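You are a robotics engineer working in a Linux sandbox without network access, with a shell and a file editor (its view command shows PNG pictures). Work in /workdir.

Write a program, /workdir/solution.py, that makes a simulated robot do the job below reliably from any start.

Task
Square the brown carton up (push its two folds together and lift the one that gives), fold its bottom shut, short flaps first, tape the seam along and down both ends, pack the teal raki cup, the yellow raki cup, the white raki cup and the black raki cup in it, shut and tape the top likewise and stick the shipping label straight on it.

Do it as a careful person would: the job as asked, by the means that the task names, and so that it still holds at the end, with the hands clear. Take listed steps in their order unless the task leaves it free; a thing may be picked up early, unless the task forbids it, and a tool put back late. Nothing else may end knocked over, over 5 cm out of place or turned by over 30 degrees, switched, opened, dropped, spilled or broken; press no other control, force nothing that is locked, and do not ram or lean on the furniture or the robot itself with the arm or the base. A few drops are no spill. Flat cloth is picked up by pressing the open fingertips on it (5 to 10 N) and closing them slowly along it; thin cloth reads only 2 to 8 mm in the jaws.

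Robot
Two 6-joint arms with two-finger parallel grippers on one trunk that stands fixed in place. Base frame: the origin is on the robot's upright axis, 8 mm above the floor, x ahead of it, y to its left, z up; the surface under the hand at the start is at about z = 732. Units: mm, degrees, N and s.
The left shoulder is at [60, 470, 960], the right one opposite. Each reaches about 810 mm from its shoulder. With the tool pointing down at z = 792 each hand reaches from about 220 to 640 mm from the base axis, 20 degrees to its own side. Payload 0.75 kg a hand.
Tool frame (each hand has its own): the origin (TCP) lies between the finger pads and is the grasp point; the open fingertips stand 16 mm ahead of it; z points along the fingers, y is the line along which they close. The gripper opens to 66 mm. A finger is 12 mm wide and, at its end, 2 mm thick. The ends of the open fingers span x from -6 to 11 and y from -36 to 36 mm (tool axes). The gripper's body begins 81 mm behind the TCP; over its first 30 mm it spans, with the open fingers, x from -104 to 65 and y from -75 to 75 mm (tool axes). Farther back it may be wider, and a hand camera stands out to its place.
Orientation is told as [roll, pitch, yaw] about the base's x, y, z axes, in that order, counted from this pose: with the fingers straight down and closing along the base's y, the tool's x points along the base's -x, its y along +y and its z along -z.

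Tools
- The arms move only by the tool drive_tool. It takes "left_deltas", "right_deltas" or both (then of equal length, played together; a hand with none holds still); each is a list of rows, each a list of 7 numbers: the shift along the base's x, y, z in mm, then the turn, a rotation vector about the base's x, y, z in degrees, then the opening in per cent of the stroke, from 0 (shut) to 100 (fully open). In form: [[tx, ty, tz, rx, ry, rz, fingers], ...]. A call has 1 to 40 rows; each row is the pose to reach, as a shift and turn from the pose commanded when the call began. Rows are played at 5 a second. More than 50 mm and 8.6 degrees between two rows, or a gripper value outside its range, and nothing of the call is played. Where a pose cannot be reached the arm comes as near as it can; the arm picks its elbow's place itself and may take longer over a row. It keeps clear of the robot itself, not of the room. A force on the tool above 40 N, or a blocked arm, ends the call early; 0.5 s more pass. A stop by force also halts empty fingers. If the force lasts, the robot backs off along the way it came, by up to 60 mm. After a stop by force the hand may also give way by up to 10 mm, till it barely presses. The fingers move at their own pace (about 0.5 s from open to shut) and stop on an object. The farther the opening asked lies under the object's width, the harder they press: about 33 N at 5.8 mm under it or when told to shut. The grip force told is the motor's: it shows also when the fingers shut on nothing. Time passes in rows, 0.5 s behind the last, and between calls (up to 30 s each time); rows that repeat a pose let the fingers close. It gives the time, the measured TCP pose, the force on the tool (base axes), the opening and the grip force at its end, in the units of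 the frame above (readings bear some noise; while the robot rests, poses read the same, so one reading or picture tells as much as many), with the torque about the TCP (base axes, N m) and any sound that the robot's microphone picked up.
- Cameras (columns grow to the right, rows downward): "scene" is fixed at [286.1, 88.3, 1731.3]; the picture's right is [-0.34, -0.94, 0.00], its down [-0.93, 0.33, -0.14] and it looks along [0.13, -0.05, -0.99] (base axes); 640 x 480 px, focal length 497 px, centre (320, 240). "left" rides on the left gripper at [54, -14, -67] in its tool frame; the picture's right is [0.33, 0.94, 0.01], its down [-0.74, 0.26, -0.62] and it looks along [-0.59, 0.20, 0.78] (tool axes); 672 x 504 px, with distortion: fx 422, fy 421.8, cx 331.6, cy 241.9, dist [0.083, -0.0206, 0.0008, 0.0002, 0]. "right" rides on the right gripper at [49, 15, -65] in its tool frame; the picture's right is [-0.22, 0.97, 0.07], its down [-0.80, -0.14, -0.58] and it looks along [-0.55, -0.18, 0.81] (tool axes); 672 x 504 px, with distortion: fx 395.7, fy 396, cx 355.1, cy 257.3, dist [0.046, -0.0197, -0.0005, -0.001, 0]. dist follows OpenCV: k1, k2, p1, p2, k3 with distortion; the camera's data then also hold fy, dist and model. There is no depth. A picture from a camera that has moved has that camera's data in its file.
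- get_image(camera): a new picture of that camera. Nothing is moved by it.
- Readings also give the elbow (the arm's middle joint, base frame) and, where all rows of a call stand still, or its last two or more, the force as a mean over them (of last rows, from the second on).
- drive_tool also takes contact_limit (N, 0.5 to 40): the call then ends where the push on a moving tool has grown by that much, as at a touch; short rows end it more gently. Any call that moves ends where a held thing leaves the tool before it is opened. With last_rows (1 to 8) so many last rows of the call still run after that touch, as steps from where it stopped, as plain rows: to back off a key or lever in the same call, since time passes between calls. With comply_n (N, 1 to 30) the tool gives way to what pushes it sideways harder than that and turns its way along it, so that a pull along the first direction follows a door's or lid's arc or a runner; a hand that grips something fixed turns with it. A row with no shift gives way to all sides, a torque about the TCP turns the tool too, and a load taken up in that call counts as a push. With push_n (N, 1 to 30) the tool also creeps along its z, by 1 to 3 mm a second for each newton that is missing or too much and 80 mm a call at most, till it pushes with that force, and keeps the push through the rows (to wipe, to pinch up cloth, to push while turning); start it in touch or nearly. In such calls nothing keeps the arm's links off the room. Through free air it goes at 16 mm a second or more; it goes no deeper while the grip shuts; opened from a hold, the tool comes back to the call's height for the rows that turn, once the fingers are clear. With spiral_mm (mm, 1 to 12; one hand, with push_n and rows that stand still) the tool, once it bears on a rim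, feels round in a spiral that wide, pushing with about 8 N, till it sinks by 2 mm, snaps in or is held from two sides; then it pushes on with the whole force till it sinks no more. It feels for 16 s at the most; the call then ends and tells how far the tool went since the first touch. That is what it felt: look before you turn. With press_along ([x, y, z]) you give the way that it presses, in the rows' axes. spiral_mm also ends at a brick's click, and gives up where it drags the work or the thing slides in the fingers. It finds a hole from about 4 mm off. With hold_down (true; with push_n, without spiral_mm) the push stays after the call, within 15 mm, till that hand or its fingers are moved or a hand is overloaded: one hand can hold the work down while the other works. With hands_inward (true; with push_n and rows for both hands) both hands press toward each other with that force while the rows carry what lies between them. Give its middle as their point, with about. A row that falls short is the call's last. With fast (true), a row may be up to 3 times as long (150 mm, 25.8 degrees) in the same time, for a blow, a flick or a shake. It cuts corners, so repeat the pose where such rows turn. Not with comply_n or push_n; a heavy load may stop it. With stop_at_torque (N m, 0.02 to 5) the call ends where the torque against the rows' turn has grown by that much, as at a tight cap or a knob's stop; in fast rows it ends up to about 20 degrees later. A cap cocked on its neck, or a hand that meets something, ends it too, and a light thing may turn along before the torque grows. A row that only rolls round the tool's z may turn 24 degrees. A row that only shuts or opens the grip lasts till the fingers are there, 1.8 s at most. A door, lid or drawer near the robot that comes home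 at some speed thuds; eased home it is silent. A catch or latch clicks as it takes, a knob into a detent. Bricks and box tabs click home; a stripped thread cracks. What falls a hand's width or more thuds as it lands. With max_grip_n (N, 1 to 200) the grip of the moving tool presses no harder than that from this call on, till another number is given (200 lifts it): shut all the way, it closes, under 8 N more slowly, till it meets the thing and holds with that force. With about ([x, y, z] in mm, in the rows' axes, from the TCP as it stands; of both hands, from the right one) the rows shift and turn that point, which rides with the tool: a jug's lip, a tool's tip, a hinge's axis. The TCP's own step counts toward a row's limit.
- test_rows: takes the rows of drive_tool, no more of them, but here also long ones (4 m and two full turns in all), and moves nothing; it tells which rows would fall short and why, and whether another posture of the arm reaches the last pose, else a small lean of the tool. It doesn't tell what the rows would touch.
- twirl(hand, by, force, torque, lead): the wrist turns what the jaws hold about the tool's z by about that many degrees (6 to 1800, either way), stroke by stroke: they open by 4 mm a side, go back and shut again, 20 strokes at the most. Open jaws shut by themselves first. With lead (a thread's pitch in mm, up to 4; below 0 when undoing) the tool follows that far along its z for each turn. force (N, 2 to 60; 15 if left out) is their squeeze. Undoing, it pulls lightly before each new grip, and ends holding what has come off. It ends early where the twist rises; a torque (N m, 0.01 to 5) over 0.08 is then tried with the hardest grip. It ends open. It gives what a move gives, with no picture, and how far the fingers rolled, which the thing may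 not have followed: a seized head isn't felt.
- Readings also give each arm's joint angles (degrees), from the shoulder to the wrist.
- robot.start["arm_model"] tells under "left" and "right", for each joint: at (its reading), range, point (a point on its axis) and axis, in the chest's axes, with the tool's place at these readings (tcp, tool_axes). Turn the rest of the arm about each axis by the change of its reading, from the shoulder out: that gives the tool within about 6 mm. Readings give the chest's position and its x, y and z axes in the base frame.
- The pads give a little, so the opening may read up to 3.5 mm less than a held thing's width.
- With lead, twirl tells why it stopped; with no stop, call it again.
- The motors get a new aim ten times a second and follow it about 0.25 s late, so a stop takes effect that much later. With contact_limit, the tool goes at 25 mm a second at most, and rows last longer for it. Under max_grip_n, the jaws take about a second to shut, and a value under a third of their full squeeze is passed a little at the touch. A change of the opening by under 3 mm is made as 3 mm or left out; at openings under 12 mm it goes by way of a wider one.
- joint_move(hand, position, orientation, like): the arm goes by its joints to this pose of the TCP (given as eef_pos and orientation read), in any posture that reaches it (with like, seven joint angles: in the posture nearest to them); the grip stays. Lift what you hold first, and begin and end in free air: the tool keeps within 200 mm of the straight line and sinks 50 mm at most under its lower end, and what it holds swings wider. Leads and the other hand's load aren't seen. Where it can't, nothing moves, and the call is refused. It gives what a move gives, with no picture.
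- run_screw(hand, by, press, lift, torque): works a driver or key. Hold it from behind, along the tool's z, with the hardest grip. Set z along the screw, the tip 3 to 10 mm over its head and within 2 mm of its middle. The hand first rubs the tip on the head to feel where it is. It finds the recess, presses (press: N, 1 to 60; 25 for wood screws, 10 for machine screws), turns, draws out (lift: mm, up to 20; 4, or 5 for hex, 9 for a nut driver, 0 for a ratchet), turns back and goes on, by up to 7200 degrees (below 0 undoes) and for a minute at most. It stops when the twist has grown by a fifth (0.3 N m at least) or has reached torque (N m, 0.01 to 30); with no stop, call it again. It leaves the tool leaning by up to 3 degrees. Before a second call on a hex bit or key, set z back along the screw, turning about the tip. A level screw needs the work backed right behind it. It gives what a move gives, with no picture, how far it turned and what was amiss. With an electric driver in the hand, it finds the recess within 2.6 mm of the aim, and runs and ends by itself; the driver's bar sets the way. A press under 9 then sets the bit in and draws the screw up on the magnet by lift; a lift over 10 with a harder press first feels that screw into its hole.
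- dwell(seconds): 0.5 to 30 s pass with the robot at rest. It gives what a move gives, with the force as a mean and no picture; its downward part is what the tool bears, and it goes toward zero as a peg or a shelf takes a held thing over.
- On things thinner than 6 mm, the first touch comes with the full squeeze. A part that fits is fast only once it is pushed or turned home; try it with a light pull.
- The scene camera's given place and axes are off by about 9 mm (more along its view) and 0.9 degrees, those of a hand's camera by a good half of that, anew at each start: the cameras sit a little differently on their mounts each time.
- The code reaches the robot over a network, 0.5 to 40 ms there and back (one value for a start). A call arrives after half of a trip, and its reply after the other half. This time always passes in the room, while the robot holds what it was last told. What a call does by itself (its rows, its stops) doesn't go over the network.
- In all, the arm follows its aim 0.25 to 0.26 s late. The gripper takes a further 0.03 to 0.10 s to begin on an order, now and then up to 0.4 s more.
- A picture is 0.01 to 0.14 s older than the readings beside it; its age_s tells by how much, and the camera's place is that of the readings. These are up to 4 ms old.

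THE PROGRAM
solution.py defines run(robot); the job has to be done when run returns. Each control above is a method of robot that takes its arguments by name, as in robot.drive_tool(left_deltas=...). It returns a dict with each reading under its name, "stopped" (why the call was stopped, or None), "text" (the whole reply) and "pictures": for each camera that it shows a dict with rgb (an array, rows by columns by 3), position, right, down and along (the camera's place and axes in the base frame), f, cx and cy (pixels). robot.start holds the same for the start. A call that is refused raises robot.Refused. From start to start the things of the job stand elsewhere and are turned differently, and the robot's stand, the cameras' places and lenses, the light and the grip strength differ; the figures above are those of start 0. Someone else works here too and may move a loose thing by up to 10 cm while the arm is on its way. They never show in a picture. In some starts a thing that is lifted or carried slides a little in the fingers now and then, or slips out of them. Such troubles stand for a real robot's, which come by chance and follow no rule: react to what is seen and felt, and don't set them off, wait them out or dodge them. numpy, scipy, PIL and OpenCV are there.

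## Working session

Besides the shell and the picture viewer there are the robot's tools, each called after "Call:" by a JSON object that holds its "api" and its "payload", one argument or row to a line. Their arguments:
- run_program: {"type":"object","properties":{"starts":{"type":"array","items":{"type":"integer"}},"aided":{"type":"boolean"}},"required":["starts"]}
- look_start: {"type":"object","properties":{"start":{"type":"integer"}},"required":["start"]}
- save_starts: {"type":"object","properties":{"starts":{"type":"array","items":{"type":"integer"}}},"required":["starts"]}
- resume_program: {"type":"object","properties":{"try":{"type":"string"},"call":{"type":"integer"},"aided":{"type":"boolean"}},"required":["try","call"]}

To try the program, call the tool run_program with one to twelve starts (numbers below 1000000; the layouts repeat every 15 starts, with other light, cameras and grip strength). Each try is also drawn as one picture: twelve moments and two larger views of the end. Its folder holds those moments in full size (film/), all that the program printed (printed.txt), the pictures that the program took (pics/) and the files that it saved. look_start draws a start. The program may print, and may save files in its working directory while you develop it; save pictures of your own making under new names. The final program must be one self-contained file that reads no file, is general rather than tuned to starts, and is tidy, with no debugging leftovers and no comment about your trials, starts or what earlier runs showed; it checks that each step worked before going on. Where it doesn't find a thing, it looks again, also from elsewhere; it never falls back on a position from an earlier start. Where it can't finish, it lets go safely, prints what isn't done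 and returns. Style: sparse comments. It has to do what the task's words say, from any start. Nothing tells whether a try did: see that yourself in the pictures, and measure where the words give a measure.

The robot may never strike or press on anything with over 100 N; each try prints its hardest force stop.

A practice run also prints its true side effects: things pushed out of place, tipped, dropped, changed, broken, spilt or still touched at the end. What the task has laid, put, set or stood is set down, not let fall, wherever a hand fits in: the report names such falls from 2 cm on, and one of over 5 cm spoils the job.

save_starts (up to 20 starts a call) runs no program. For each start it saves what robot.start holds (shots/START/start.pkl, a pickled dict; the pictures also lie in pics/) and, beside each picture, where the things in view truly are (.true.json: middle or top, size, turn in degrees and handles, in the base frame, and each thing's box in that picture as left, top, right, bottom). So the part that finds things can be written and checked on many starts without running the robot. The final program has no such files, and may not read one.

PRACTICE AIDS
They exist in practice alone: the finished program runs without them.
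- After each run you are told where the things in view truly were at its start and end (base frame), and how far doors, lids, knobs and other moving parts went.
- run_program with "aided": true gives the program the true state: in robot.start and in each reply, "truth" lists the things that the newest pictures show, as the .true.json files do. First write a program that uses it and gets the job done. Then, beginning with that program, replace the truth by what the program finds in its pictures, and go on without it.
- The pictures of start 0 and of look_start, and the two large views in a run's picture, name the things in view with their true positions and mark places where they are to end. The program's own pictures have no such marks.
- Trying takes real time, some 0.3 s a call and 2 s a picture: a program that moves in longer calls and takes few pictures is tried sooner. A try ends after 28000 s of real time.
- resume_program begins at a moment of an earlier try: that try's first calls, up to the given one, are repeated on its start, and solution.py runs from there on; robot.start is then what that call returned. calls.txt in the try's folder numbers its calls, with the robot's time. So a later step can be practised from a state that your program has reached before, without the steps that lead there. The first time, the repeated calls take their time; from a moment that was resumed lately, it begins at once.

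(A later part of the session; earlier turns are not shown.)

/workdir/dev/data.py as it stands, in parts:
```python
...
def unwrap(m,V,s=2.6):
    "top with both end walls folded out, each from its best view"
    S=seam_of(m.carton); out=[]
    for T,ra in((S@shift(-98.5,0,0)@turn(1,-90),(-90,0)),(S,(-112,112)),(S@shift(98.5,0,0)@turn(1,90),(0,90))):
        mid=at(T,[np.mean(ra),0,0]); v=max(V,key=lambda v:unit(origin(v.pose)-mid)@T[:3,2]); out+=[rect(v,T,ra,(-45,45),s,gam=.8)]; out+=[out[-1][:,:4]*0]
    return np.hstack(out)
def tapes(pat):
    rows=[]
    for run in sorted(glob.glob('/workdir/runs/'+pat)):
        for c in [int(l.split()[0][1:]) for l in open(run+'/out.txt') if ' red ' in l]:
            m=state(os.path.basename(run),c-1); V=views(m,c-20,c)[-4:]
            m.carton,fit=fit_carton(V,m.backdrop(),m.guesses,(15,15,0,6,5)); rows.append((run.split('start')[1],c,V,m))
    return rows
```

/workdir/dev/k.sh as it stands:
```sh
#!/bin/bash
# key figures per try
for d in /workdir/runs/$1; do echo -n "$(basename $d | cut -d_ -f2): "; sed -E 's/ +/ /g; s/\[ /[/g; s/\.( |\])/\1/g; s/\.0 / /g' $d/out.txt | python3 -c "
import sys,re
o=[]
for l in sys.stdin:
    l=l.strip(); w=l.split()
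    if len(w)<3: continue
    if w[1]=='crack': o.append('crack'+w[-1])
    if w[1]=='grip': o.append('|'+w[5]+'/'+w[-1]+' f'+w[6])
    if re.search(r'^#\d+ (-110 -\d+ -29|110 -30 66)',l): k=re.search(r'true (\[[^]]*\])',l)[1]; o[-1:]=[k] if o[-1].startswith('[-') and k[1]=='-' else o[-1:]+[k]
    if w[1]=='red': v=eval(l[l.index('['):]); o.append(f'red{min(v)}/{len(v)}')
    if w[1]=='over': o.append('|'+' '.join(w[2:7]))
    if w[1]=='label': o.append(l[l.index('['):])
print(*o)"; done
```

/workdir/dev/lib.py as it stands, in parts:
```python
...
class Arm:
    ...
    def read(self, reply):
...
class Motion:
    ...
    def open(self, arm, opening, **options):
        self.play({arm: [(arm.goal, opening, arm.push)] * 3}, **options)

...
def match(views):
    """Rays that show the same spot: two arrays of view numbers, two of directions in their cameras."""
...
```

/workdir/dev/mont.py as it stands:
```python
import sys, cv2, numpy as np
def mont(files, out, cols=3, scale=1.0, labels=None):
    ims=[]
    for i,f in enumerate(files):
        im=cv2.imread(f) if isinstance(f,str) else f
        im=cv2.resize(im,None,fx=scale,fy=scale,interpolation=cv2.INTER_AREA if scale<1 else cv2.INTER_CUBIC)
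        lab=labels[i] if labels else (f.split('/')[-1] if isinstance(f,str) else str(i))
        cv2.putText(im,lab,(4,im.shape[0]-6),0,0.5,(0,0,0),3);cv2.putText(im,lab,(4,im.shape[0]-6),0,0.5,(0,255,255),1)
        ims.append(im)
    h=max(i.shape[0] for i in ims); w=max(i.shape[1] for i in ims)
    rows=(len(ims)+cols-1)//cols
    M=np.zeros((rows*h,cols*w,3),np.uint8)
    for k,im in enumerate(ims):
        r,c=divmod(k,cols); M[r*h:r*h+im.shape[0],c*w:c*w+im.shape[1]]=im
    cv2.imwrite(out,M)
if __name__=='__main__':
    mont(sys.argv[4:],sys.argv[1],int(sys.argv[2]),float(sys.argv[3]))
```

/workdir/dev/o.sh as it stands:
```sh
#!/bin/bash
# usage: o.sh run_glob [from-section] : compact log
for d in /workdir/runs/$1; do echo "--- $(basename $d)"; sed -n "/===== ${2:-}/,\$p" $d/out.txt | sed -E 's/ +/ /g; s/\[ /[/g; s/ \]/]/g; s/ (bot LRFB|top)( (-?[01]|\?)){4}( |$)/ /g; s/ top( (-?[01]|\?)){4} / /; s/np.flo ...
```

Call:
{"api": "run_program", "payload": {
  "starts": [83,84,85,89,77,75,80],
  "aided": true
}}

```text
start 83: the program ran to its end; ended at 2198 s after 1009 calls; force stops 0; side effects: none; picture: runs/103_start83/film.png
truly, at the start (base frame, mm): teal raki cup middle [452.0, -6.0, 772.0], turned 129.0 degrees; brown carton inside top [460.0, 280.0, 819.0], turned -110.0 degrees; yellow raki cup middle [489.0, -66.0, 772.0], turned 131.0 degrees; white raki cup middle [411.0, -99.0, 772.0], turned 158.0 degrees; black raki cup middle [325.0, -15.0, 772.0], turned -65.0 degrees; shipping label middle [525.0, -204.0, 821.0], turned -90.0 degrees; brown carton back bottom flap middle [373.0, 163.0, 756.0], turned to 0.0 degrees (shut 90.0, open 0.0); brown carton back wall middle [450.0, 135.0, 756.0], turned to 178.0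 degrees (shut 90.0, open 0.0); brown carton right wall middle [441.0, 111.0, 750.0], turned to 2.0 degrees (shut 90.0, open 0.0); brown carton front bottom flap middle [421.0, 294.0, 748.0], turned to 0.0 degrees (shut 90.0, open 0.0); brown carton left bottom flap middle [433.0, 317.0, 754.0], turned to 0.0 degrees (shut 90.0, open 0.0); label feeder middle [551.0, -205.0, 783.0], turned -90.0 degrees; brown carton back top flap middle [526.0, 108.0, 756.0], turned to 0.0 degrees (shut 90.0, open 0.0); brown carton left wall middle [506.0, 290.0, 754.0], turned to 2.0 degrees (shut 90.0, open 0.0); brown carton front top flap middle [574.0, 239.0, 748.0], turned to 0.0 degrees (shut 90.0, open 0.0); brown carton left top flap middle [578.0, 264.0, 754.0], turned to 0.0 degrees (shut 90.0, open 0.0)
truly, at the end (base frame, mm): brown carton middle [476.0, 26.0, 793.0], turned -133.0 degrees; shipping label middle [444.0, 59.0, 841.0], turned -42.0 degrees; red tape gun middle [473.0, 544.0, 775.0], turned 16.0 degrees; blue t-shirt middle [554.0, -512.0, 772.0], its own corners (two of the hem, then the upper outer ends) [[500.0, -537.0, 751.0], [524.0, -489.0, 748.0], [564.0, -545.0, 747.0], [548.0, -366.0, 753.0]], the middle of its top edge [592.0, -472.0, 748.0], 20% lying open; slate slab middle [444.0, 778.0, 759.0], turned -88.0 degrees
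truly, parts that move: brown carton back bottom flap turns from 90 (shut) to 0 (open) degrees: 0 at the start, -8 to 90.3 on the way, 90 at the end; brown carton back wall turns from 90 (shut) to 0 (open) degrees: 178 at the start, 45 to 178 on the way, 90.2 at the end; brown carton right wall turns from 90 (shut) to 0 (open) degrees: 2 at the start, 2 to 135 on the way, 89.8 at the end; brown carton front bottom flap turns from 90 (shut) to 0 (open) degrees: 0 at the start, -0.1 to 90.3 on the way, 90 at the end; brown carton left bottom flap turns from 90 (shut) to 0 (open) degrees: 0 at the start, 0 to 101.4 on the way, 89.7 at the end; brown carton back top flap turns from 90 (shut) to 0 (open) degrees: 0 at the start, -4.5 to 90.3 on the way, 90.2 at the end; brown carton left wall turns from 90 (shut) to 0 (open) degrees: 2 at the start, 2 to 135 on the way, 89.8 at the end; brown carton front top flap turns from 90 (shut) to 0 (open) degrees: 0 at the start, -8.5 to 90.3 on the way, 90.3 at the end

start 84: the program ran to its end; ended at 1932 s after 826 calls; force stops 0; side effects: none; picture: runs/103_start84/film.png
truly, at the start (base frame, mm): teal raki cup middle [441.0, -218.0, 759.0], turned -174.0 degrees; brown carton inside top [321.0, 182.0, 808.0], turned -86.0 degrees; yellow raki cup middle [533.0, -28.0, 759.0], turned -179.0 degrees; white raki cup middle [356.0, -90.0, 759.0], turned -73.0 degrees; black raki cup middle [349.0, -220.0, 759.0], turned -17.0 degrees; shipping label middle [546.0, -266.0, 809.0], turned -91.0 degrees; brown carton back bottom flap middle [289.0, 40.0, 745.0], turned to 0.0 degrees (shut 90.0, open 0.0); brown carton right bottom flap middle [295.0, 15.0, 738.0], turned to -0.0 degrees (shut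 90.0, open 0.0); brown carton back wall middle [370.0, 45.0, 745.0], turned to 178.0 degrees (shut 90.0, open 0.0); brown carton right wall middle [372.0, 20.0, 738.0], turned to 2.0 degrees (shut 90.0, open 0.0); brown carton front bottom flap middle [279.0, 179.0, 736.0], turned to 0.0 degrees (shut 90.0, open 0.0); brown carton left bottom flap middle [281.0, 204.0, 742.0], turned to 0.0 degrees (shut 90.0, open 0.0); brown carton left wall middle [358.0, 210.0, 742.0], turned to 2.0 degrees (shut 90.0, open 0.0); brown carton back top flap middle [451.0, 51.0, 745.0], turned to 0.0 degrees (shut 90.0, open 0.0); brown carton right top flap middle [449.0, 26.0, 738.0], turned to -0.0 degrees (shut 90.0, open 0.0); brown carton front top flap middle [441.0, 191.0, 736.0], turned to 0.0 degrees (shut 90.0, open 0.0)
truly, at the end (base frame, mm): brown carton middle [479.0, 29.0, 782.0], turned -132.0 degrees; shipping label middle [447.0, 62.0, 829.0], turned -42.0 degrees; red tape gun middle [397.0, 426.0, 763.0], turned -5.0 degrees; loop handle middle [471.0, 661.0, 772.0], turned 5.0 degrees; slate slab middle [381.0, 694.0, 746.0], turned -85.0 degrees; blue t-shirt middle [564.0, -588.0, 761.0], its own corners (two of the hem, then the upper outer ends) [[511.0, -616.0, 740.0], [533.0, -567.0, 736.0], [576.0, -621.0, 735.0], [549.0, -443.0, 741.0]], the middle of its top edge [600.0, -547.0, 736.0], 20% lying open
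truly, parts that move: brown carton back bottom flap turns from 90 (shut) to 0 (open) degrees: 0 at the start, -7.9 to 90.4 on the way, 90 at the end; brown carton right bottom flap turns from 90 (shut) to 0 (open) degrees: -0 at the start, -0 to 105.1 on the way, 89.7 at the end; brown carton back wall turns from 90 (shut) to 0 (open) degrees: 178 at the start, 45 to 178 on the way, 90.3 at the end; brown carton right wall turns from 90 (shut) to 0 (open) degrees: 2 at the start, 2 to 91 on the way, 89.7 at the end; brown carton front bottom flap turns from 90 (shut) to 0 (open) degrees: 0 at the start, 0 to 90.3 on the way, 90 at the end; brown carton left bottom flap turns from 90 (shut) to 0 (open) degrees: 0 at the start, 0 to 104.9 on the way, 89.7 at the end; brown carton left wall turns from 90 (shut) to 0 (open) degrees: 2 at the start, 2 to 135 on the way, 89.7 at the end; brown carton back top flap turns from 90 (shut) to 0 (open) degrees: 0 at the start, -1.8 to 90.3 on the way, 90.2 at the end

start 85: the program ran to its end; ended at 1890 s after 830 calls; force stops 0; side effects: none; picture: runs/103_start85/film.png
truly, at the start (base frame, mm): brown carton middle [445.0, 216.0, 736.0], turned -46.0 degrees; teal raki cup middle [511.0, -131.0, 759.0], turned 175.0 degrees; brown carton inside top [416.0, 189.0, 808.0], turned -46.0 degrees; yellow raki cup middle [383.0, -344.0, 759.0], turned 33.0 degrees; white raki cup middle [429.0, -16.0, 759.0], turned -61.0 degrees; black raki cup middle [330.0, -137.0, 759.0], turned 114.0 degrees; shipping label middle [553.0, -290.0, 810.0], turned -76.0 degrees; brown carton left bottom flap middle [372.0, 181.0, 743.0], turned to 0.0 degrees (shut 90.0, open 0.0); brown carton front bottom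 flap middle [386.0, 160.0, 736.0], turned to -0.0 degrees (shut 90.0, open 0.0); label feeder middle [578.0, -283.0, 772.0], turned -76.0 degrees; brown carton back bottom flap middle [483.0, 59.0, 745.0], turned to 0.0 degrees (shut 90.0, open 0.0); brown carton left wall middle [428.0, 235.0, 743.0], turned to 2.0 degrees (shut 90.0, open 0.0); brown carton right bottom flap middle [503.0, 44.0, 739.0], turned to -0.0 degrees (shut 90.0, open 0.0); brown carton back wall middle [541.0, 115.0, 745.0], turned to 178.0 degrees (shut 90.0, open 0.0); brown carton left top flap middle [484.0, 288.0, 743.0], turned to 0.0 degrees (shut 90.0, open 0.0); brown carton front top flap middle [504.0, 273.0, 736.0], turned to -0.0 degrees (shut 90.0, open 0.0)
truly, at the end (base frame, mm): brown carton middle [483.0, 25.0, 782.0], turned -132.0 degrees; shipping label middle [451.0, 57.0, 829.0], turned -42.0 degrees; blue t-shirt middle [490.0, -611.0, 761.0], its own corners (two of the hem, then the upper outer ends) [[433.0, -629.0, 740.0], [463.0, -585.0, 736.0], [496.0, -646.0, 736.0], [503.0, -466.0, 742.0]], the middle of its top edge [533.0, -577.0, 736.0], 20% lying open; red tape gun middle [573.0, 466.0, 763.0], turned -11.0 degrees; slate slab middle [552.0, 682.0, 746.0], turned -96.0 degrees; loop handle middle [630.0, 635.0, 772.0], turned -6.0 degrees
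truly, parts that move: brown carton left bottom flap turns from 90 (shut) to 0 (open) degrees: 0 at the start, 0 to 105.2 on the way, 89.7 at the end; brown carton front bottom flap turns from 90 (shut) to 0 (open) degrees: -0 at the start, -0 to 90.3 on the way, 90 at the end; brown carton back bottom flap turns from 90 (shut) to 0 (open) degrees: 0 at the start, -7.8 to 90.3 on the way, 90 at the end; brown carton left wall turns from 90 (shut) to 0 (open) degrees: 2 at the start, 2 to 135 on the way, 89.7 at the end; brown carton right bottom flap turns from 90 (shut) to 0 (open) degrees: -0 at the start, -0.1 to 105.4 on the way, 89.7 at the end; brown carton back wall turns from 90 (shut) to 0 (open) degrees: 178 at the start, 45 to 178 on the way, 90.3 at the end; brown carton left top flap turns from 90 (shut) to 0 (open) degrees: 0 at the start, 0 to 103.9 on the way, 89.9 at the end; brown carton front top flap turns from 90 (shut) to 0 (open) degrees: -0 at the start, -6.6 to 90.3 on the way, 90.2 at the end

start 89: the program ran to its end; ended at 1977 s after 872 calls; force stops 0; side effects: none; picture: runs/103_start89/film.png
truly, at the start (base frame, mm): teal raki cup middle [333.0, -139.0, 768.0], turned -117.0 degrees; brown carton inside top [418.0, 145.0, 817.0], turned -109.0 degrees; yellow raki cup middle [431.0, -168.0, 768.0], turned -6.0 degrees; white raki cup middle [345.0, -245.0, 768.0], turned 53.0 degrees; black raki cup middle [589.0, -82.0, 768.0], turned -60.0 degrees; shipping label middle [578.0, -266.0, 818.0], turned -86.0 degrees; brown carton back bottom flap middle [333.0, 26.0, 754.0], turned to 0.0 degrees (shut 90.0, open 0.0); brown carton back wall middle [410.0, 0.0, 754.0], turned to 178.0 degrees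 (shut 90.0, open 0.0); brown carton right wall middle [402.0, -24.0, 747.0], turned to 2.0 degrees (shut 90.0, open 0.0); brown carton front bottom flap middle [378.0, 159.0, 745.0], turned to 0.0 degrees (shut 90.0, open 0.0); brown carton left bottom flap middle [390.0, 181.0, 751.0], turned to 0.0 degrees (shut 90.0, open 0.0); brown carton left wall middle [463.0, 156.0, 751.0], turned to 2.0 degrees (shut 90.0, open 0.0); brown carton right top flap middle [475.0, -49.0, 747.0], turned to -0.0 degrees (shut 90.0, open 0.0); brown carton back top flap middle [487.0, -26.0, 754.0], turned to 0.0 degrees (shut 90.0, open 0.0); brown carton front top flap middle [532.0, 106.0, 745.0], turned to 0.0 degrees (shut 90.0, open 0.0); brown carton left top flap middle [537.0, 131.0, 751.0], turned to 0.0 degrees (shut 90.0, open 0.0)
truly, at the end (base frame, mm): brown carton middle [477.0, 33.0, 791.0], turned -131.0 degrees; shipping label middle [442.0, 65.0, 838.0], turned -41.0 degrees; red tape gun middle [465.0, 414.0, 772.0], turned -7.0 degrees; blue t-shirt middle [495.0, -630.0, 770.0], its own corners (two of the hem, then the upper outer ends) [[439.0, -650.0, 749.0], [466.0, -605.0, 745.0], [502.0, -664.0, 744.0], [500.0, -484.0, 750.0]], the middle of its top edge [536.0, -594.0, 745.0], 20% lying open; clay leaf middle [496.0, 645.0, 771.0], turned -84.0 degrees; slate slab middle [488.0, 665.0, 755.0], turned -93.0 degrees; loop handle middle [566.0, 621.0, 782.0], turned -3.0 degrees
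truly, parts that move: brown carton back bottom flap turns from 90 (shut) to 0 (open) degrees: 0 at the start, -12.2 to 90.3 on the way, 90 at the end; brown carton back wall turns from 90 (shut) to 0 (open) degrees: 178 at the start, 45 to 178 on the way, 90.4 at the end; brown carton right wall turns from 90 (shut) to 0 (open) degrees: 2 at the start, 2 to 135 on the way, 89.6 at the end; brown carton front bottom flap turns from 90 (shut) to 0 (open) degrees: 0 at the start, -0.1 to 90.3 on the way, 90 at the end; brown carton left bottom flap turns from 90 (shut) to 0 (open) degrees: 0 at the start, 0 to 105.7 on the way, 89.7 at the end; brown carton left wall turns from 90 (shut) to 0 (open) degrees: 2 at the start, 2 to 135 on the way, 89.6 at the end; brown carton right top flap turns from 90 (shut) to 0 (open) degrees: -0 at the start, -0.1 to 106.1 on the way, 89.9 at the end; brown carton back top flap turns from 90 (shut) to 0 (open) degrees: 0 at the start, -14.4 to 90.3 on the way, 90.2 at the end

start 77: the program ran to its end; ended at 1931 s after 853 calls; force stops 0; side effects: none; picture: runs/103_start77/film.png
truly, at the start (base frame, mm): teal raki cup middle [293.0, -21.0, 759.0], turned 92.0 degrees; brown carton inside top [313.0, 206.0, 807.0], turned -17.0 degrees; yellow raki cup middle [289.0, 56.0, 759.0], turned -7.0 degrees; white raki cup middle [538.0, -15.0, 759.0], turned -163.0 degrees; black raki cup middle [279.0, -201.0, 759.0], turned -142.0 degrees; shipping label middle [467.0, -158.0, 809.0], turned -69.0 degrees; label feeder middle [491.0, -148.0, 771.0], turned -69.0 degrees; brown carton left wall middle [301.0, 252.0, 742.0], turned to 2.0 degrees (shut 90.0, open 0.0); brown carton back wall middle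 [459.0, 204.0, 744.0], turned to 178.0 degrees (shut 90.0, open 0.0); brown carton left bottom flap middle [278.0, 177.0, 742.0], turned to 0.0 degrees (shut 90.0, open 0.0); brown carton back bottom flap middle [435.0, 126.0, 744.0], turned to 0.0 degrees (shut 90.0, open 0.0); brown carton front bottom flap middle [301.0, 166.0, 735.0], turned to -0.0 degrees (shut 90.0, open 0.0); brown carton left top flap middle [323.0, 326.0, 742.0], turned to 0.0 degrees (shut 90.0, open 0.0); brown carton right bottom flap middle [460.0, 123.0, 738.0], turned to -0.0 degrees (shut 90.0, open 0.0); brown carton back top flap middle [482.0, 282.0, 744.0], turned to 0.0 degrees (shut 90.0, open 0.0); brown carton front top flap middle [348.0, 322.0, 735.0], turned to -0.0 degrees (shut 90.0, open 0.0)
truly, at the end (base frame, mm): shipping label middle [447.0, 62.0, 829.0], turned -41.0 degrees; blue t-shirt middle [401.0, -504.0, 760.0], its own corners (two of the hem, then the upper outer ends) [[345.0, -524.0, 739.0], [373.0, -479.0, 735.0], [408.0, -538.0, 735.0], [408.0, -359.0, 741.0]], the middle of its top edge [443.0, -469.0, 735.0], 20% lying open; red tape gun middle [445.0, 451.0, 763.0], turned -44.0 degrees; clay leaf middle [426.0, 765.0, 763.0], turned -139.0 degrees; slate slab middle [410.0, 790.0, 746.0], turned -93.0 degrees; clay rosette middle [329.0, 834.0, 762.0], turned -93.0 degrees; loop handle middle [489.0, 806.0, 773.0], turned 1.0 degrees
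truly, parts that move: brown carton left wall turns from 90 (shut) to 0 (open) degrees: 2 at the start, 2 to 135 on the way, 89.7 at the end; brown carton back wall turns from 90 (shut) to 0 (open) degrees: 178 at the start, 45 to 178 on the way, 90.3 at the end; brown carton left bottom flap turns from 90 (shut) to 0 (open) degrees: 0 at the start, 0 to 102.3 on the way, 89.7 at the end; brown carton back bottom flap turns from 90 (shut) to 0 (open) degrees: 0 at the start, -9.5 to 90.3 on the way, 90 at the end; brown carton front bottom flap turns from 90 (shut) to 0 (open) degrees: -0 at the start, -1.2 to 90.3 on the way, 90 at the end; brown carton left top flap turns from 90 (shut) to 0 (open) degrees: 0 at the start, 0 to 102.6 on the way, 89.9 at the end; brown carton right bottom flap turns from 90 (shut) to 0 (open) degrees: -0 at the start, -0.1 to 106.3 on the way, 89.7 at the end; brown carton back top flap turns from 90 (shut) to 0 (open) degrees: 0 at the start, 0 to 90.3 on the way, 90.2 at the end

start 75: the program ran to its end; ended at 2089 s after 903 calls; force stops 0; side effects: none; picture: runs/103_start75/film.png
truly, at the start (base frame, mm): brown carton middle [459.0, 319.0, 734.0], turned -112.0 degrees; teal raki cup middle [612.0, 187.0, 757.0], turned 126.0 degrees; brown carton inside top [422.0, 334.0, 805.0], turned -112.0 degrees; yellow raki cup middle [536.0, -60.0, 757.0], turned 58.0 degrees; white raki cup middle [313.0, -170.0, 757.0], turned 67.0 degrees; black raki cup middle [346.0, 64.0, 757.0], turned 167.0 degrees; shipping label middle [425.0, -184.0, 807.0], turned -102.0 degrees; brown carton back wall middle [406.0, 189.0, 742.0], turned to 178.0 degrees (shut 90.0, open 0.0); brown carton back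 bottom flap middle [331.0, 220.0, 742.0], turned to 0.0 degrees (shut 90.0, open 0.0); brown carton left wall middle [469.0, 342.0, 740.0], turned to 2.0 degrees (shut 90.0, open 0.0); brown carton left bottom flap middle [397.0, 371.0, 740.0], turned to 0.0 degrees (shut 90.0, open 0.0); brown carton front bottom flap middle [384.0, 349.0, 734.0], turned to 0.0 degrees (shut 90.0, open 0.0); brown carton right wall middle [397.0, 166.0, 736.0], turned to 2.0 degrees (shut 90.0, open 0.0); brown carton right bottom flap middle [325.0, 195.0, 736.0], turned to -0.0 degrees (shut 90.0, open 0.0); brown carton back top flap middle [482.0, 158.0, 742.0], turned to 0.0 degrees (shut 90.0, open 0.0); brown carton left top flap middle [540.0, 313.0, 740.0], turned to 0.0 degrees (shut 90.0, open 0.0)
truly, at the end (base frame, mm): brown carton middle [480.0, 29.0, 779.0], turned -132.0 degrees; shipping label middle [448.0, 60.0, 827.0], turned -41.0 degrees; red tape gun middle [481.0, 524.0, 761.0], turned 57.0 degrees; blue t-shirt middle [509.0, -494.0, 758.0], its own corners (two of the hem, then the upper outer ends) [[454.0, -517.0, 737.0], [479.0, -471.0, 734.0], [519.0, -527.0, 733.0], [506.0, -348.0, 739.0]], the middle of its top edge [548.0, -455.0, 734.0], 20% lying open; clay leaf middle [453.0, 741.0, 760.0], turned -45.0 degrees; clay rosette middle [361.0, 789.0, 760.0], turned -67.0 degrees; loop handle middle [491.0, 769.0, 770.0], turned -30.0 degrees; slate slab middle [426.0, 798.0, 744.0], turned -89.0 degrees; clay rosette middle [348.0, 838.0, 760.0], turned -89.0 degrees
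truly, parts that move: brown carton back wall turns from 90 (shut) to 0 (open) degrees: 178 at the start, 45 to 178 on the way, 90.6 at the end; brown carton back bottom flap turns from 90 (shut) to 0 (open) degrees: 0 at the start, -7.4 to 90.3 on the way, 90 at the end; brown carton left wall turns from 90 (shut) to 0 (open) degrees: 2 at the start, 2 to 135 on the way, 89.4 at the end; brown carton left bottom flap turns from 90 (shut) to 0 (open) degrees: 0 at the start, 0 to 105 on the way, 89.7 at the end; brown carton front bottom flap turns from 90 (shut) to 0 (open) degrees: 0 at the start, 0 to 90.3 on the way, 90 at the end; brown carton right wall turns from 90 (shut) to 0 (open) degrees: 2 at the start, 2 to 91.6 on the way, 89.4 at the end; brown carton right bottom flap turns from 90 (shut) to 0 (open) degrees: -0 at the start, -0 to 104.7 on the way, 89.7 at the end; brown carton back top flap turns from 90 (shut) to 0 (open) degrees: 0 at the start, -4.5 to 90.3 on the way, 90.2 at the end

start 80: the program ran to its end; ended at 2076 s after 911 calls; force stops 0; side effects: none; picture: runs/103_start80/film.png
truly, at the start (base frame, mm): teal raki cup middle [298.0, -161.0, 764.0], turned 113.0 degrees; brown carton inside top [340.0, -22.0, 812.0], turned 21.0 degrees; yellow raki cup middle [400.0, -148.0, 764.0], turned -28.0 degrees; white raki cup middle [349.0, -213.0, 764.0], turned 1.0 degrees; black raki cup middle [569.0, -76.0, 764.0], turned 83.0 degrees; shipping label middle [517.0, -218.0, 814.0], turned -75.0 degrees; brown carton left wall middle [302.0, 6.0, 746.0], turned to 2.0 degrees (shut 90.0, open 0.0); brown carton left bottom flap middle [330.0, -67.0, 746.0], turned to 0.0 degrees (shut 90.0, open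 0.0); brown carton left top flap middle [274.0, 78.0, 746.0], turned to 0.0 degrees (shut 90.0, open 0.0); brown carton front bottom flap middle [355.0, -61.0, 740.0], turned to -0.0 degrees (shut 90.0, open 0.0); brown carton front top flap middle [296.0, 91.0, 740.0], turned to -0.0 degrees (shut 90.0, open 0.0); brown carton back wall middle [456.0, 65.0, 749.0], turned to 178.0 degrees (shut 90.0, open 0.0); brown carton back bottom flap middle [485.0, -11.0, 749.0], turned to 0.0 degrees (shut 90.0, open 0.0); brown carton back top flap middle [427.0, 141.0, 749.0], turned to 0.0 degrees (shut 90.0, open 0.0); label feeder middle [542.0, -211.0, 776.0], turned -75.0 degrees; red tape gun middle [395.0, 367.0, 767.0], turned -32.0 degrees
truly, at the end (base frame, mm): brown carton middle [476.0, 30.0, 786.0], turned -132.0 degrees; shipping label middle [446.0, 60.0, 834.0], turned -41.0 degrees; clay rosette middle [247.0, 661.0, 767.0], turned -85.0 degrees; red tape gun middle [390.0, 370.0, 767.0], turned -32.0 degrees; blue t-shirt middle [499.0, -577.0, 765.0], its own corners (two of the hem, then the upper outer ends) [[446.0, -605.0, 744.0], [467.0, -556.0, 740.0], [511.0, -610.0, 739.0], [485.0, -432.0, 745.0]], the middle of its top edge [535.0, -536.0, 740.0], 20% lying open; slate slab middle [322.0, 706.0, 751.0], turned -85.0 degrees
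truly, parts that move: brown carton left wall turns from 90 (shut) to 0 (open) degrees: 2 at the start, 2 to 135 on the way, 89.8 at the end; brown carton left bottom flap turns from 90 (shut) to 0 (open) degrees: 0 at the start, 0 to 107.4 on the way, 89.7 at the end; brown carton left top flap turns from 90 (shut) to 0 (open) degrees: 0 at the start, 0 to 107.7 on the way, 90 at the end; brown carton front bottom flap turns from 90 (shut) to 0 (open) degrees: -0 at the start, -0 to 90.3 on the way, 90 at the end; brown carton front top flap turns from 90 (shut) to 0 (open) degrees: -0 at the start, -10.3 to 90.3 on the way, 90.3 at the end; brown carton back wall turns from 90 (shut) to 0 (open) degrees: 178 at the start, 45 to 178 on the way, 90.2 at the end; brown carton back bottom flap turns from 90 (shut) to 0 (open) degrees: 0 at the start, -12.8 to 90.3 on the way, 90 at the end; brown carton back top flap turns from 90 (shut) to 0 (open) degrees: 0 at the start, -13.3 to 90.3 on the way, 90.2 at the end
```

```bash
cd /workdir && cat dev/s.sh; dev/s.sh '103_*' | cut -c1-220
```

```text
#!/bin/bash
# one line per try: last section, failure, stops
for d in /workdir/runs/$1; do echo "$(basename $d): $(grep ===== $d/out.txt | tail -1 | cut -d' ' -f1,3) $(grep -E 'FAILED|RETRY' $d/out.txt | cut -c1-260) $(grep END $d/out.txt)"; grep '>>' $d/out.txt | grep -vE '>> heard: (rip|snap|, )*$' | cut -c1-170 | head -${2:-4}; grep -A30 Traceback $d/printed.txt | tail -4; done
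103_start75: #901 rest #130 RETRY the right hand missed the black cup ['set_up1911', 'square1858', 'make_room1601', 'park_cup1628', 'take_cup1672', 'grasp448'] #903 END t 2088.8 cpu 133
103_start77: #851 rest  #853 END t 1931.2 cpu 113
103_start80: #909 rest  #911 END t 2076.4 cpu 128
103_start83: #1007 rest #134 RETRY stopped in row 5 (right hand): the held thing left the tool; the commanded pose is now the measured one ['set_up1911', 'square1858', 'make_room1601', 'park_cup1629', 'cup_way1679', 'rea
#134 >> stopped in row 5 (right hand): the held thing left the tool; the commanded pose is now the measured one
#608 >> left hand out of reach, approached as far as the arm can: row 27 (row 27: the arm can't take that pose from this posture; short by 9.0 mm and 3.0 degrees)
103_start84: #824 rest  #826 END t 1932.4 cpu 112
103_start85: #828 rest  #830 END t 1890.1 cpu 122
103_start89: #870 rest  #872 END t 1976.8 cpu 126
```

```bash
cd /workdir; dev/k.sh '103_*' | cut -c1-260; dev/o.sh '103_start83' square | head -32 | cut -c1-200; dev/o.sh '103_start75' square | head -14 | cut -c1-200
```

```text
start75: start77: start80: start83: start84: start85: start89: 
--- 103_start83
#113 ===== square t 226.5
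#113 squaring [494.3 269.2 -109.4] -18.997295588378435 ((6.359762409760143), array([440., 240., -118]))
#117 spot white 1 [410 -94 747][0 0 0] 0.28 [1.8 2.8 0.1 0]
#119 grasp white cup right 5.2
#130 spot yellow 1 [489 -64 747][0 0 0] 0.38 [2.7 -0.9 0.1 0]
#132 grasp yellow cup right 3.6
#134 >> stopped in row 5 (right hand): the held thing left the tool; the commanded pose is now the measured one
#134 RETRY stopped in row 5 (right hand): the held thing left the tool; the commanded pose is now the measured one ['set_up1911', 'square1858', 'make_room1601', 'park_cup1629', 'cup_way1679', 'reach50
#151 carton [471 202 753][90 0 -110] 2 [0 0 0 0] 0.98 off[0 -0.9 -0 -0.2 0.1 0] true 2 [0 0 0 0]
#158 spot yellow 2 [395 -85 747][0 0 0] 0.2 [-0.5 -28.4 10.1 0]
#158 brown [396 -76 777.4] 0.77
#169 fallen [398.2 -57.3 771.4] [-1 0.3 0] 0.44 true [396 -56 769] 88 84.0
#169 squaring [494.6 268.2 -109.7] -19.664479990037066 ((6.363221606585659), array([440., 240., -118]))
#174 spot yellow 1 [392 -57 747][0 0 0] 0.19 [-3.7 -0.5 10.1 0]
#181 spot yellow 2 None 0 None
#181 brown [400 -68 777.4] 0.77
#192 fallen [398.3 -57.7 771.4] [-1 0.3 0] 0.47 true [396 -56 769] 88 84.0
#195 grasp yellow cup right 45.5
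#208 spot yellow 2 None 0 None
#208 brown [336 -140 777.4] 0.77
#219 fallen [338.3 -140.5 771.4] [-0.5 0.9 0] 0.46 true [336 -138 769] 88 38.0
#223 spot yellow 1 None 0 None
#231 spot yellow 2 [333 -154 747][0 0 0] 0.21 [-3 -15.3 10.1 0]
#231 brown [336 -140 777.4] 0.77
#241 fallen [338.3 -140.3 771.4] [-0.5 0.9 0] 0.47 true [336 -138 769] 88 38.0
#244 grasp yellow cup right 46.8
#259 spot yellow 2 [364 -119 747][0 0 0] 0.54 [4.1 -0.2 0.1 0]
#264 spot yellow 1 [366 -119 747][0 0 0] 0.32 [6.4 -0.2 0.1 0]
#266 grasp yellow cup right 4.3
#277 spot black 1 [329 -13 747][0 0 0] 0.35 [6.9 -0.9 0.1 0]
#279 grasp black cup right 5.0
--- 103_start75
#112 ===== square t 223.5
#112 squaring [460 315.6 -112.7] -8.282675228780633 ((6.037075120033359), array([455., 220., -118]))
#116 spot yellow 1 [534 -63 731][0 0 0] 0.42 [-1.8 0.2 0.1 0]
#118 grasp yellow cup right 3.6
#128 spot black 1 [347 58 731][0 0 0] 0.43 [0.5 -2.8 0.1 0]
#130 grasp black cup right 0.0
#130 RETRY the right hand missed the black cup ['set_up1911', 'square1858', 'make_room1601', 'park_cup1628', 'take_cup1672', 'grasp448']
#149 carton [434 251 737][90 0 -113] 2 [0 0 0 0] 0.98 off[0.6 -0.3 -0 -0.1 0.1 -0.4] true 2 [0 0 0 0]
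#149 squaring [460.5 315.4 -112.5] -8.28306394436271 ((6.037719070832306), array([455., 220., -118]))
#154 spot black 1 None 0 None
#161 spot black 2 [295 5 731][0 0 0] 0.56 [-0.2 2.2 0.1 0]
#164 spot black 1 [296 5 731][0 0 0] 0.41 [0.5 1.9 0.1 0]
#166 grasp black cup right 5.0Traceback (most recent call last):
  File "<string>", line 12, in <module>
    if w[1]=='label': o.append(l[l.index('['):])
                                 ~~~~~~~^^^^^
ValueError: substring not found
Traceback (most recent call last):
  File "<string>", line 12, in <module>
    if w[1]=='label': o.append(l[l.index('['):])
                                 ~~~~~~~^^^^^
ValueError: substring not found
Traceback (most recent call last):
  File "<string>", line 12, in <module>
    if w[1]=='label': o.append(l[l.index('['):])
                                 ~~~~~~~^^^^^
ValueError: substring not found
Traceback (most recent call last):
  File "<string>", line 12, in <module>
    if w[1]=='label': o.append(l[l.index('['):])
                                 ~~~~~~~^^^^^
ValueError: substring not found
Traceback (most recent call last):
  File "<string>", line 12, in <module>
    if w[1]=='label': o.append(l[l.index('['):])
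                                 ~~~~~~~^^^^^
ValueError: substring not found
Traceback (most recent call last):
  File "<string>", line 12, in <module>
    if w[1]=='label': o.append(l[l.index('['):])
                                 ~~~~~~~^^^^^
ValueError: substring not found
Traceback (most recent call last):
  File "<string>", line 12, in <module>
    if w[1]=='label': o.append(l[l.index('['):])
                                 ~~~~~~~^^^^^
ValueError: substring not found
```

```bash
cd /workdir && sed -i "s/if w\[1\]=='label': o/if w[1]=='label' and '[' in l: o/" dev/k.sh && dev/k.sh '103_*' | cut -c1-330; grep -h "label fit" runs/103_*/out.txt | awk '{printf "%s/%s ", $4, $5}'; echo; grep -h " red " runs/103_*/out.txt | cut -c1-140
```

```text
start75: crack24.6 |p34.7/p35.2 f1.6 [-112 -6 -40] red118/17 |p35.6/p35.5 f1.65 [-111 -6 -41] red119/17 |0.3 -1.4 -0.9 fit 0.71 [1.8 -27 0 ] 0.9 [1.5 -26.9 0 ] 0.6
start77: crack24.0 |p31.3/p33.3 f1.8 [-112 -4 -44] red116/17 |p34.6/p34.4 f1.77 [-110 -11 -42] red118/17 |-7.5 0.1 1 fit 0.81 [2.5 -26.9 0 ] 1.1 [2.4 -26.6 0 ] 0.7
start80: crack24.6 |p36.4/p38.1 f1.74 [-111 -4 -44] red117/17 |p36.4/p37.7 f1.81 [-111 -2 -44] red118/17 |6.1 -2 0 fit 0.91 [2.2 -27.9 0 ] 0.4 [1.7 -27.9 0 ] 0.4
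start83: crack24.6 |p33.2/p33.9 f1.79 [-111 -9 -42] red119/17 |p33/p34.9 f1.8 [-111 -2 -47] red117/17 |-2.8 2.5 -0.7 fit 0.81 [3.7 -24.6 0 ] 0.5 [3.5 -24.8 0 ] 0.8
start84: crack24.2 |p34.3/p36.4 f1.62 [-111 -1 -45] red116/17 |p34.3/p36.2 f1.76 [-110 -1 -44] red117/17 |10.1 3 -0.3 fit 0.82 [1.8 -24.8 0 ] 0.0 [1.4 -24.8 0 ] -0.0
start85: crack24.2 |p35.5/p36.4 f1.75 [-111 -5 -40] red123/17 |p31.7/p33.3 f1.83 [-111 -0 -43] red120/17 |-0.8 0.5 0.4 fit 0.82 [1.8 -26.8 0 ] 0.5 [1.9 -25.6 0 ] 0.2
start89: crack23.8 |p47.3/p47.3 f1.93 [-112 -5 -43] red119/17 |p47.5/p48.0 f1.9 [-110 -6 -42] red119/17 |0.3 1 -0.5 fit 0.78 [2 -23.8 0 ] -0.1 [1.9 -23.8 0 ] 0.0
0.71/0.8 0.71/0.81 0.73/0.84 0.73/0.87 0.71/0.77 0.72/0.77 0.71/0.81 0.7/0.81 0.74/0.81 0.74/0.8 0.7/0.83 0.7/0.84 0.73/0.81 0.74/0.8 
#462 red [126, 126, 126, 120, 118, 118, 126, 126, 128, 127, 125, 125, 124, 124, 125, 125, 125]
#792 red [122, 120, 119, 123, 119, 119, 127, 126, 126, 128, 126, 124, 123, 124, 124, 125, 124]
#425 red [128, 125, 124, 121, 118, 116, 122, 121, 120, 123, 122, 123, 123, 121, 120, 123, 123]
#755 red [123, 121, 120, 121, 118, 118, 120, 119, 121, 122, 122, 121, 121, 119, 119, 120, 120]
#472 red [124, 119, 119, 117, 118, 117, 122, 122, 122, 123, 122, 122, 123, 123, 122, 122, 121]
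#807 red [118, 118, 119, 118, 118, 118, 122, 122, 122, 122, 123, 122, 122, 123, 122, 122, 121]
#553 red [130, 128, 128, 124, 120, 119, 127, 130, 131, 132, 132, 130, 131, 130, 131, 129, 129]
#923 red [121, 118, 117, 124, 121, 120, 130, 131, 130, 130, 130, 132, 130, 130, 130, 131, 129]
#422 red [128, 123, 124, 119, 118, 118, 117, 119, 118, 119, 120, 120, 119, 116, 117, 118, 118]
#725 red [119, 119, 119, 118, 117, 117, 117, 118, 117, 118, 119, 119, 119, 119, 120, 120, 119]
#398 red [135, 131, 131, 125, 125, 125, 126, 126, 126, 124, 124, 123, 125, 125, 124, 124, 125]
#742 red [133, 129, 126, 124, 121, 120, 127, 126, 125, 124, 123, 122, 122, 123, 124, 125, 126]
#447 red [130, 128, 128, 123, 119, 119, 125, 125, 124, 125, 124, 125, 126, 125, 126, 126, 125]
#768 red [124, 124, 123, 124, 120, 119, 124, 124, 125, 125, 124, 123, 124, 125, 128, 129, 126]
```

```bash
cd /workdir && grep -n "def tapes" -A14 dev/data.py; grep -n "def unwrap" -A10 dev/data.py; ./p <<'E'
tapes('103_*')
E
```

```text
31:def tapes(pat):
32-    rows=[]
33-    for run in sorted(glob.glob('/workdir/runs/'+pat)):
34-        for c in [int(l.split()[0][1:]) for l in open(run+'/out.txt') if ' red ' in l]:
35-            m=state(os.path.basename(run),c-1); V=views(m,c-20,c)[-4:]
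36-            m.carton,fit=fit_carton(V,m.backdrop(),m.guesses,(15,15,0,6,5)); rows.append((run.split('start')[1],c,V,m))
37-    return rows
25:def unwrap(m,V,s=2.6):
26-    "top with both end walls folded out, each from its best view"
27-    S=seam_of(m.carton); out=[]
28-    for T,ra in((S@shift(-98.5,0,0)@turn(1,-90),(-90,0)),(S,(-112,112)),(S@shift(98.5,0,0)@turn(1,90),(0,90))):
29-        mid=at(T,[np.mean(ra),0,0]); v=max(V,key=lambda v:unit(origin(v.pose)-mid)@T[:3,2]); out+=[rect(v,T,ra,(-45,45),s,gam=.8)]; out+=[out[-1][:,:4]*0]
30-    return np.hstack(out)
31-def tapes(pat):
32-    rows=[]
33-    for run in sorted(glob.glob('/workdir/runs/'+pat)):
34-        for c in [int(l.split()[0][1:]) for l in open(run+'/out.txt') if ' red ' in l]:
35-            m=state(os.path.basename(run),c-1); V=views(m,c-20,c)[-4:]
```

View /workdir/view/a.png

```text
The path /workdir/view/a.png does not exist. Please provide a valid path.
```

```bash
cd /workdir && ./p <<'E'
R=tapes('103_*')
ims=[unwrap(m,V,1.8) for _,_,V,m in R]
im=np.vstack([np.hstack(ims[k:k+2]) for k in range(0,len(ims),2)])
cv2.imwrite('/workdir/view/a.png',im)
E
```

```text
(no output)
```

View /workdir/view/a.png

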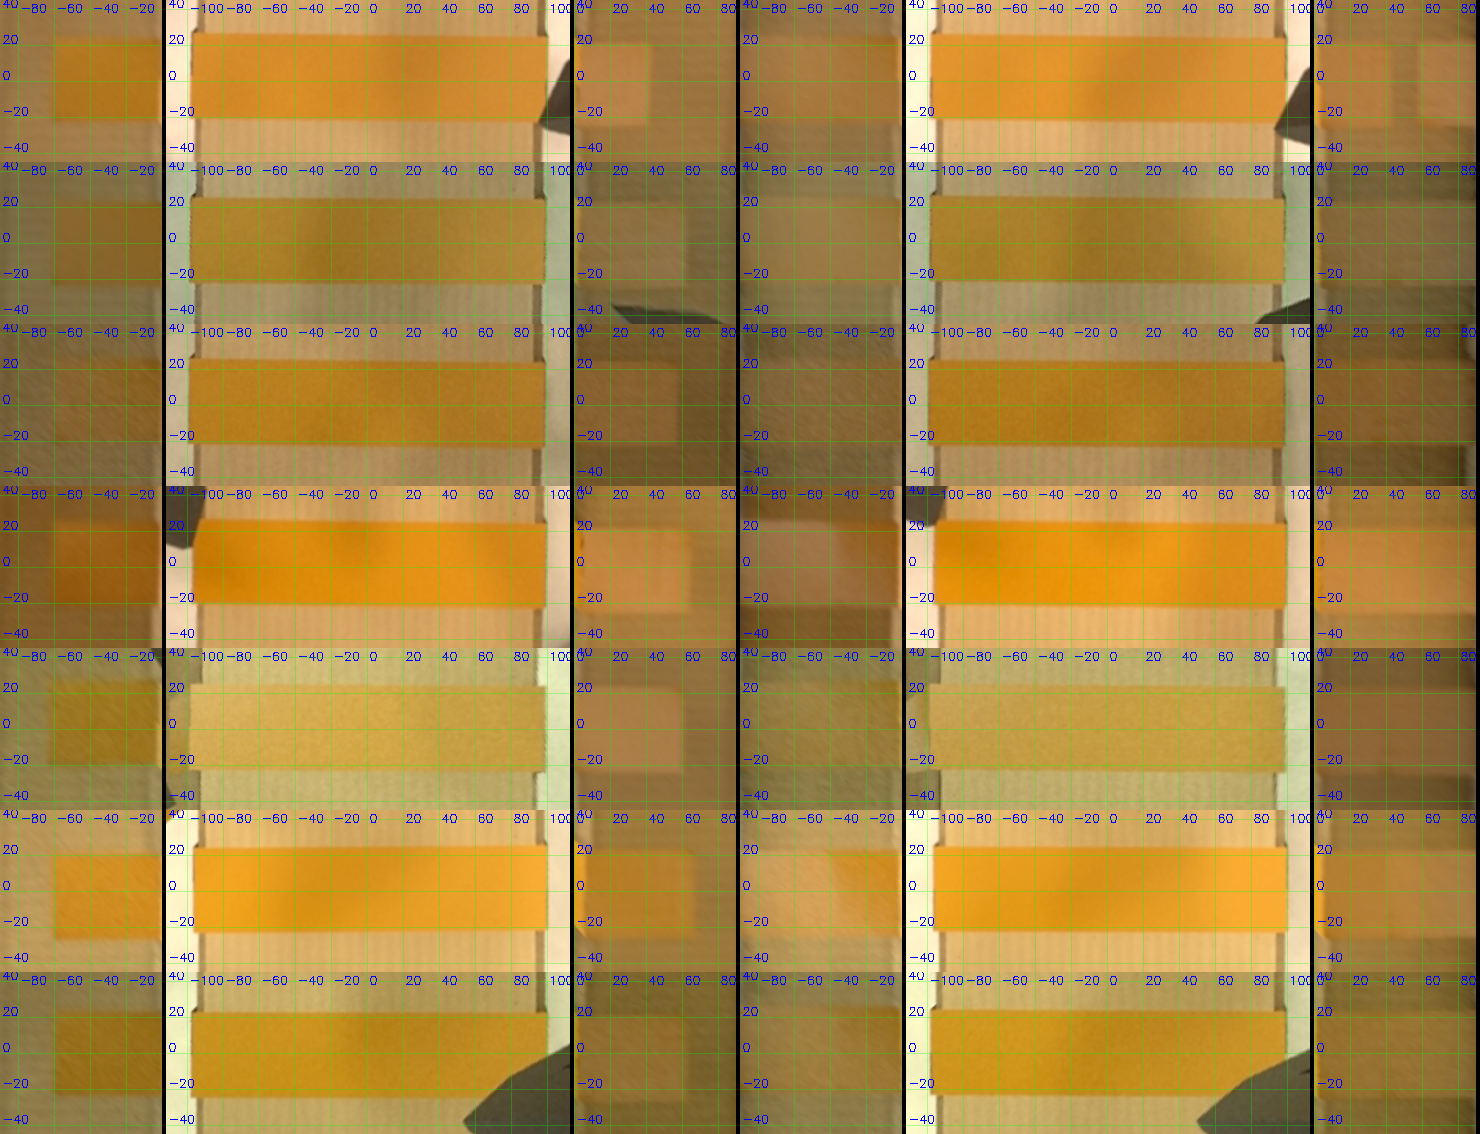

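```bash
cd /workdir && for s in 75 84; do dev/o.sh "103_start$s" tape | grep -E "^(\(.*\) )?#[0-9]+ (110|115) " | cut -c1-130; echo; done
```

```text
#428 110 -23 66 [105 0 -27] true [113 -2 -37] lean62 F [3 3 -3] [391 86 -135 89 90]
#429 110 -28 66 [105 0 -32] true [110 -3 -40] lean63 F [2 3 -2] [391 86 -135 89 90]
#430 110 -31 66 [105 -0 -35] true [112 -3 -44] lean62 F [3 3 -3] [391 86 -135 89 90]
#431 110 -34 66 [104 0 -37] true [112 -1 -47] lean62 F [2 3 -3] [391 86 -135 89 90]
#432 110 -37 66 [104 -0 -40] true [112 -2 -50] lean62 F [2 2 -3] [391 86 -135 89 90]
#433 110 -41 60 [104 -1 -42] true [112 -2 -51] lean56 F [6 1 -6] [391 86 -135 89 90]
#434 110 -41 55 [103 -1 -42] true [113 -2 -50] lean51 F [5 1 -4] [391 86 -135 89 90]
#435 110 -41 50 [102 -1 -42] true [113 -4 -49] lean46 F [6 1 -4] [391 86 -135 89 90]
#436 110 -41 45 [102 0 -43] true [114 -2 -49] lean41 F [5 1 -5] [390 86 -135 89 90]
(snap) #437 110 -41 40 [103 0 -42] true [114 -2 -47] lean37 F [6 1 -5] [390 86 -135 89 90]
#759 110 -23 66 [104 -1 -28] true [112 2 -38] lean62 F [2 3 -2] [422 81 -132 91 90]
#760 110 -28 66 [105 -0 -32] true [111 1 -41] lean62 F [2 4 -3] [422 81 -132 91 90]
#761 110 -31 66 [104 -0 -35] true [113 -1 -46] lean61 F [2 3 -3] [422 81 -132 91 90]
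#762 110 -34 66 [104 -0 -38] true [112 -1 -47] lean62 F [2 3 -3] [422 81 -132 91 90]
#763 110 -37 66 [104 -0 -41] true [113 -1 -52] lean61 F [2 3 -2] [422 81 -132 91 90]
#764 110 -41 60 [103 -1 -43] true [112 -2 -52] lean56 F [6 2 -5] [422 81 -132 91 90]
#765 110 -41 55 [102 -0 -43] true [111 -1 -50] lean51 F [6 0 -4] [422 81 -132 91 90]
#766 110 -41 50 [102 -0 -43] true [112 -0 -50] lean46 F [4 0 -4] [422 81 -132 91 90]
#767 110 -41 45 [101 -1 -43] true [112 -2 -48] lean41 F [6 1 -5] [422 81 -132 91 90]
(snap) #768 110 -41 40 [103 0 -43] true [114 0 -47] lean36 F [5 1 -5] [422 81 -132 91 90]

#392 110 -23 66 [108 -1 -26] true [112 1 -36] lean62 F [3 4 -3] [399 86 -134 90 90]
(rip) #393 110 -28 66 [108 -1 -32] true [111 2 -41] lean62 F [3 4 -3] [399 86 -134 90 90]
#394 110 -29 60 [107 -1 -30] true [113 1 -40] lean56 F [7 1 -4] [400 86 -134 90 90]
#395 110 -29 55 [106 -1 -31] true [111 -0 -40] lean51 F [6 3 -4] [400 86 -134 90 90]
#396 110 -29 50 [105 -1 -30] true [111 0 -38] lean46 F [6 2 -5] [400 86 -134 90 90]
(snap) #397 110 -29 45 [105 -1 -30] true [112 -1 -38] lean41 F [7 2 -4] [400 86 -134 90 90]
#695 110 -23 66 [107 -0 -26] true [112 1 -36] lean62 F [3 4 -2] [424 80 -131 90 90]
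(rip) #696 110 -28 66 [107 -0 -31] true [111 2 -41] lean62 F [3 3 -2] [424 80 -131 90 90]
#697 110 -29 60 [106 0 -31] true [112 2 -41] lean56 F [5 2 -5] [424 80 -131 90 90]
#698 110 -29 55 [104 -0 -30] true [114 2 -41] lean50 F [5 2 -5] [424 80 -131 90 90]
#699 110 -29 50 [103 -0 -30] true [113 2 -40] lean45 F [6 2 -6] [424 80 -131 90 90]
(snap) #700 110 -29 45 [103 -1 -30] true [113 1 -39] lean41 F [5 1 -6] [424 80 -131 90 90]
```

```bash
cd /workdir && python - <<'E'
import glob,re
for f in sorted(glob.glob('runs/103_*/out.txt')+glob.glob('runs/099_*/out.txt')):
    L=open(f).read().split('\n'); out=[]
    for k,l in enumerate(L):
        m=re.match(r'#\d+ 110(?:\.0)? (-\d+)(?:\.0)? 66(?:\.0)? \[(.*?)\] true \[(.*?)\]',l)
        if m:
            heard=L[k-1].count('rip') if '>>' in L[k-1] else 0
            a=[float(x) for x in m[2].split()]; t=[float(x) for x in m[3].split()]
            out.append(('| ' if m[1]=='-23' else '')+f"{a[0]:.0f}/{t[2]:.0f}"+'r'*min(heard,1)+('s' if '>>' in L[k-1] and 'snap' in L[k-1] else ''))
    print(f[5:-8],' '.join(out))
E
sed -n '/^#42[4-9]/p' runs/103_start75/out.txt | cut -c1-200
```

```text
099_start56 | 109/-34r 109/-38 109/-42r | 108/-35r 108/-39 108/-43r
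099_start62 | 105/-39r 105/-46r | 108/-42r 108/-47 107/-51 107/-55 107/-57 | 105/-41r 105/-45 105/-48rs | 104/-42r 104/-47 104/-49rs | 105/-43r 105/-49 105/-51rs | 103/-41r 103/-47r
099_start63 | 103/-39r 103/-44r | 104/-36r 103/-44r | 106/-43r 105/-49rs
099_start66 | 109/-30r 109/-36 109/-38 109/-40 109/-42r | 109/-31r 109/-38 109/-41r
099_start72 | 111/-37r 110/-40r | 108/-33r 108/-36 108/-40 108/-44r | 109/-37r 109/-41r
099_start73 | 107/-32r 107/-37 107/-40 107/-46r | 109/-35r 109/-40r
103_start75 | 105/-37r 105/-40 105/-44 104/-47 104/-50 | 104/-38r 105/-41 104/-46 104/-47 104/-52
103_start77 | 108/-35r 108/-40r | 104/-41r 104/-47 104/-51rs
103_start80 | 106/-35r 106/-40 106/-44r | 107/-34r 107/-39 107/-42r
103_start83 | 107/-40r 107/-46 108/-49 107/-52 107/-55 | 106/-40r 106/-44 106/-48rs
103_start84 | 108/-36r 108/-41r | 107/-36r 107/-41r
103_start85 | 107/-46r 107/-50 107/-54 107/-56 107/-60 | 103/-45r 104/-49rs
103_start89 | 108/-30r 108/-37 108/-39 108/-43r | 110/-32r 110/-36 110/-41r
#424 side wall  89  89  91 bot LRFB  90  90  90  90 top   ?  -0   ?  -4 [341 141 848][ -90    0 -135] R e[-2 -1 -2] F[ 0 -1 16] w0
#425 >> heard: rip, rip, rip
#426 >> heard: rip, rip, rip, rip, rip
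#427 >> heard: rip, rip
#428 >> heard: rip
#428 110.0 -23.0 66.0 [105.   0. -27.] true [113.  -2. -37.] lean62 F [ 3.  3. -3.] [ 391.   86. -135.   89.   90.]
#429 110 -28 66 [105.   0. -32.] true [110.  -3. -40.] lean63 F [ 2.  3. -2.] [ 391.   86. -135.   89.   90.]
```

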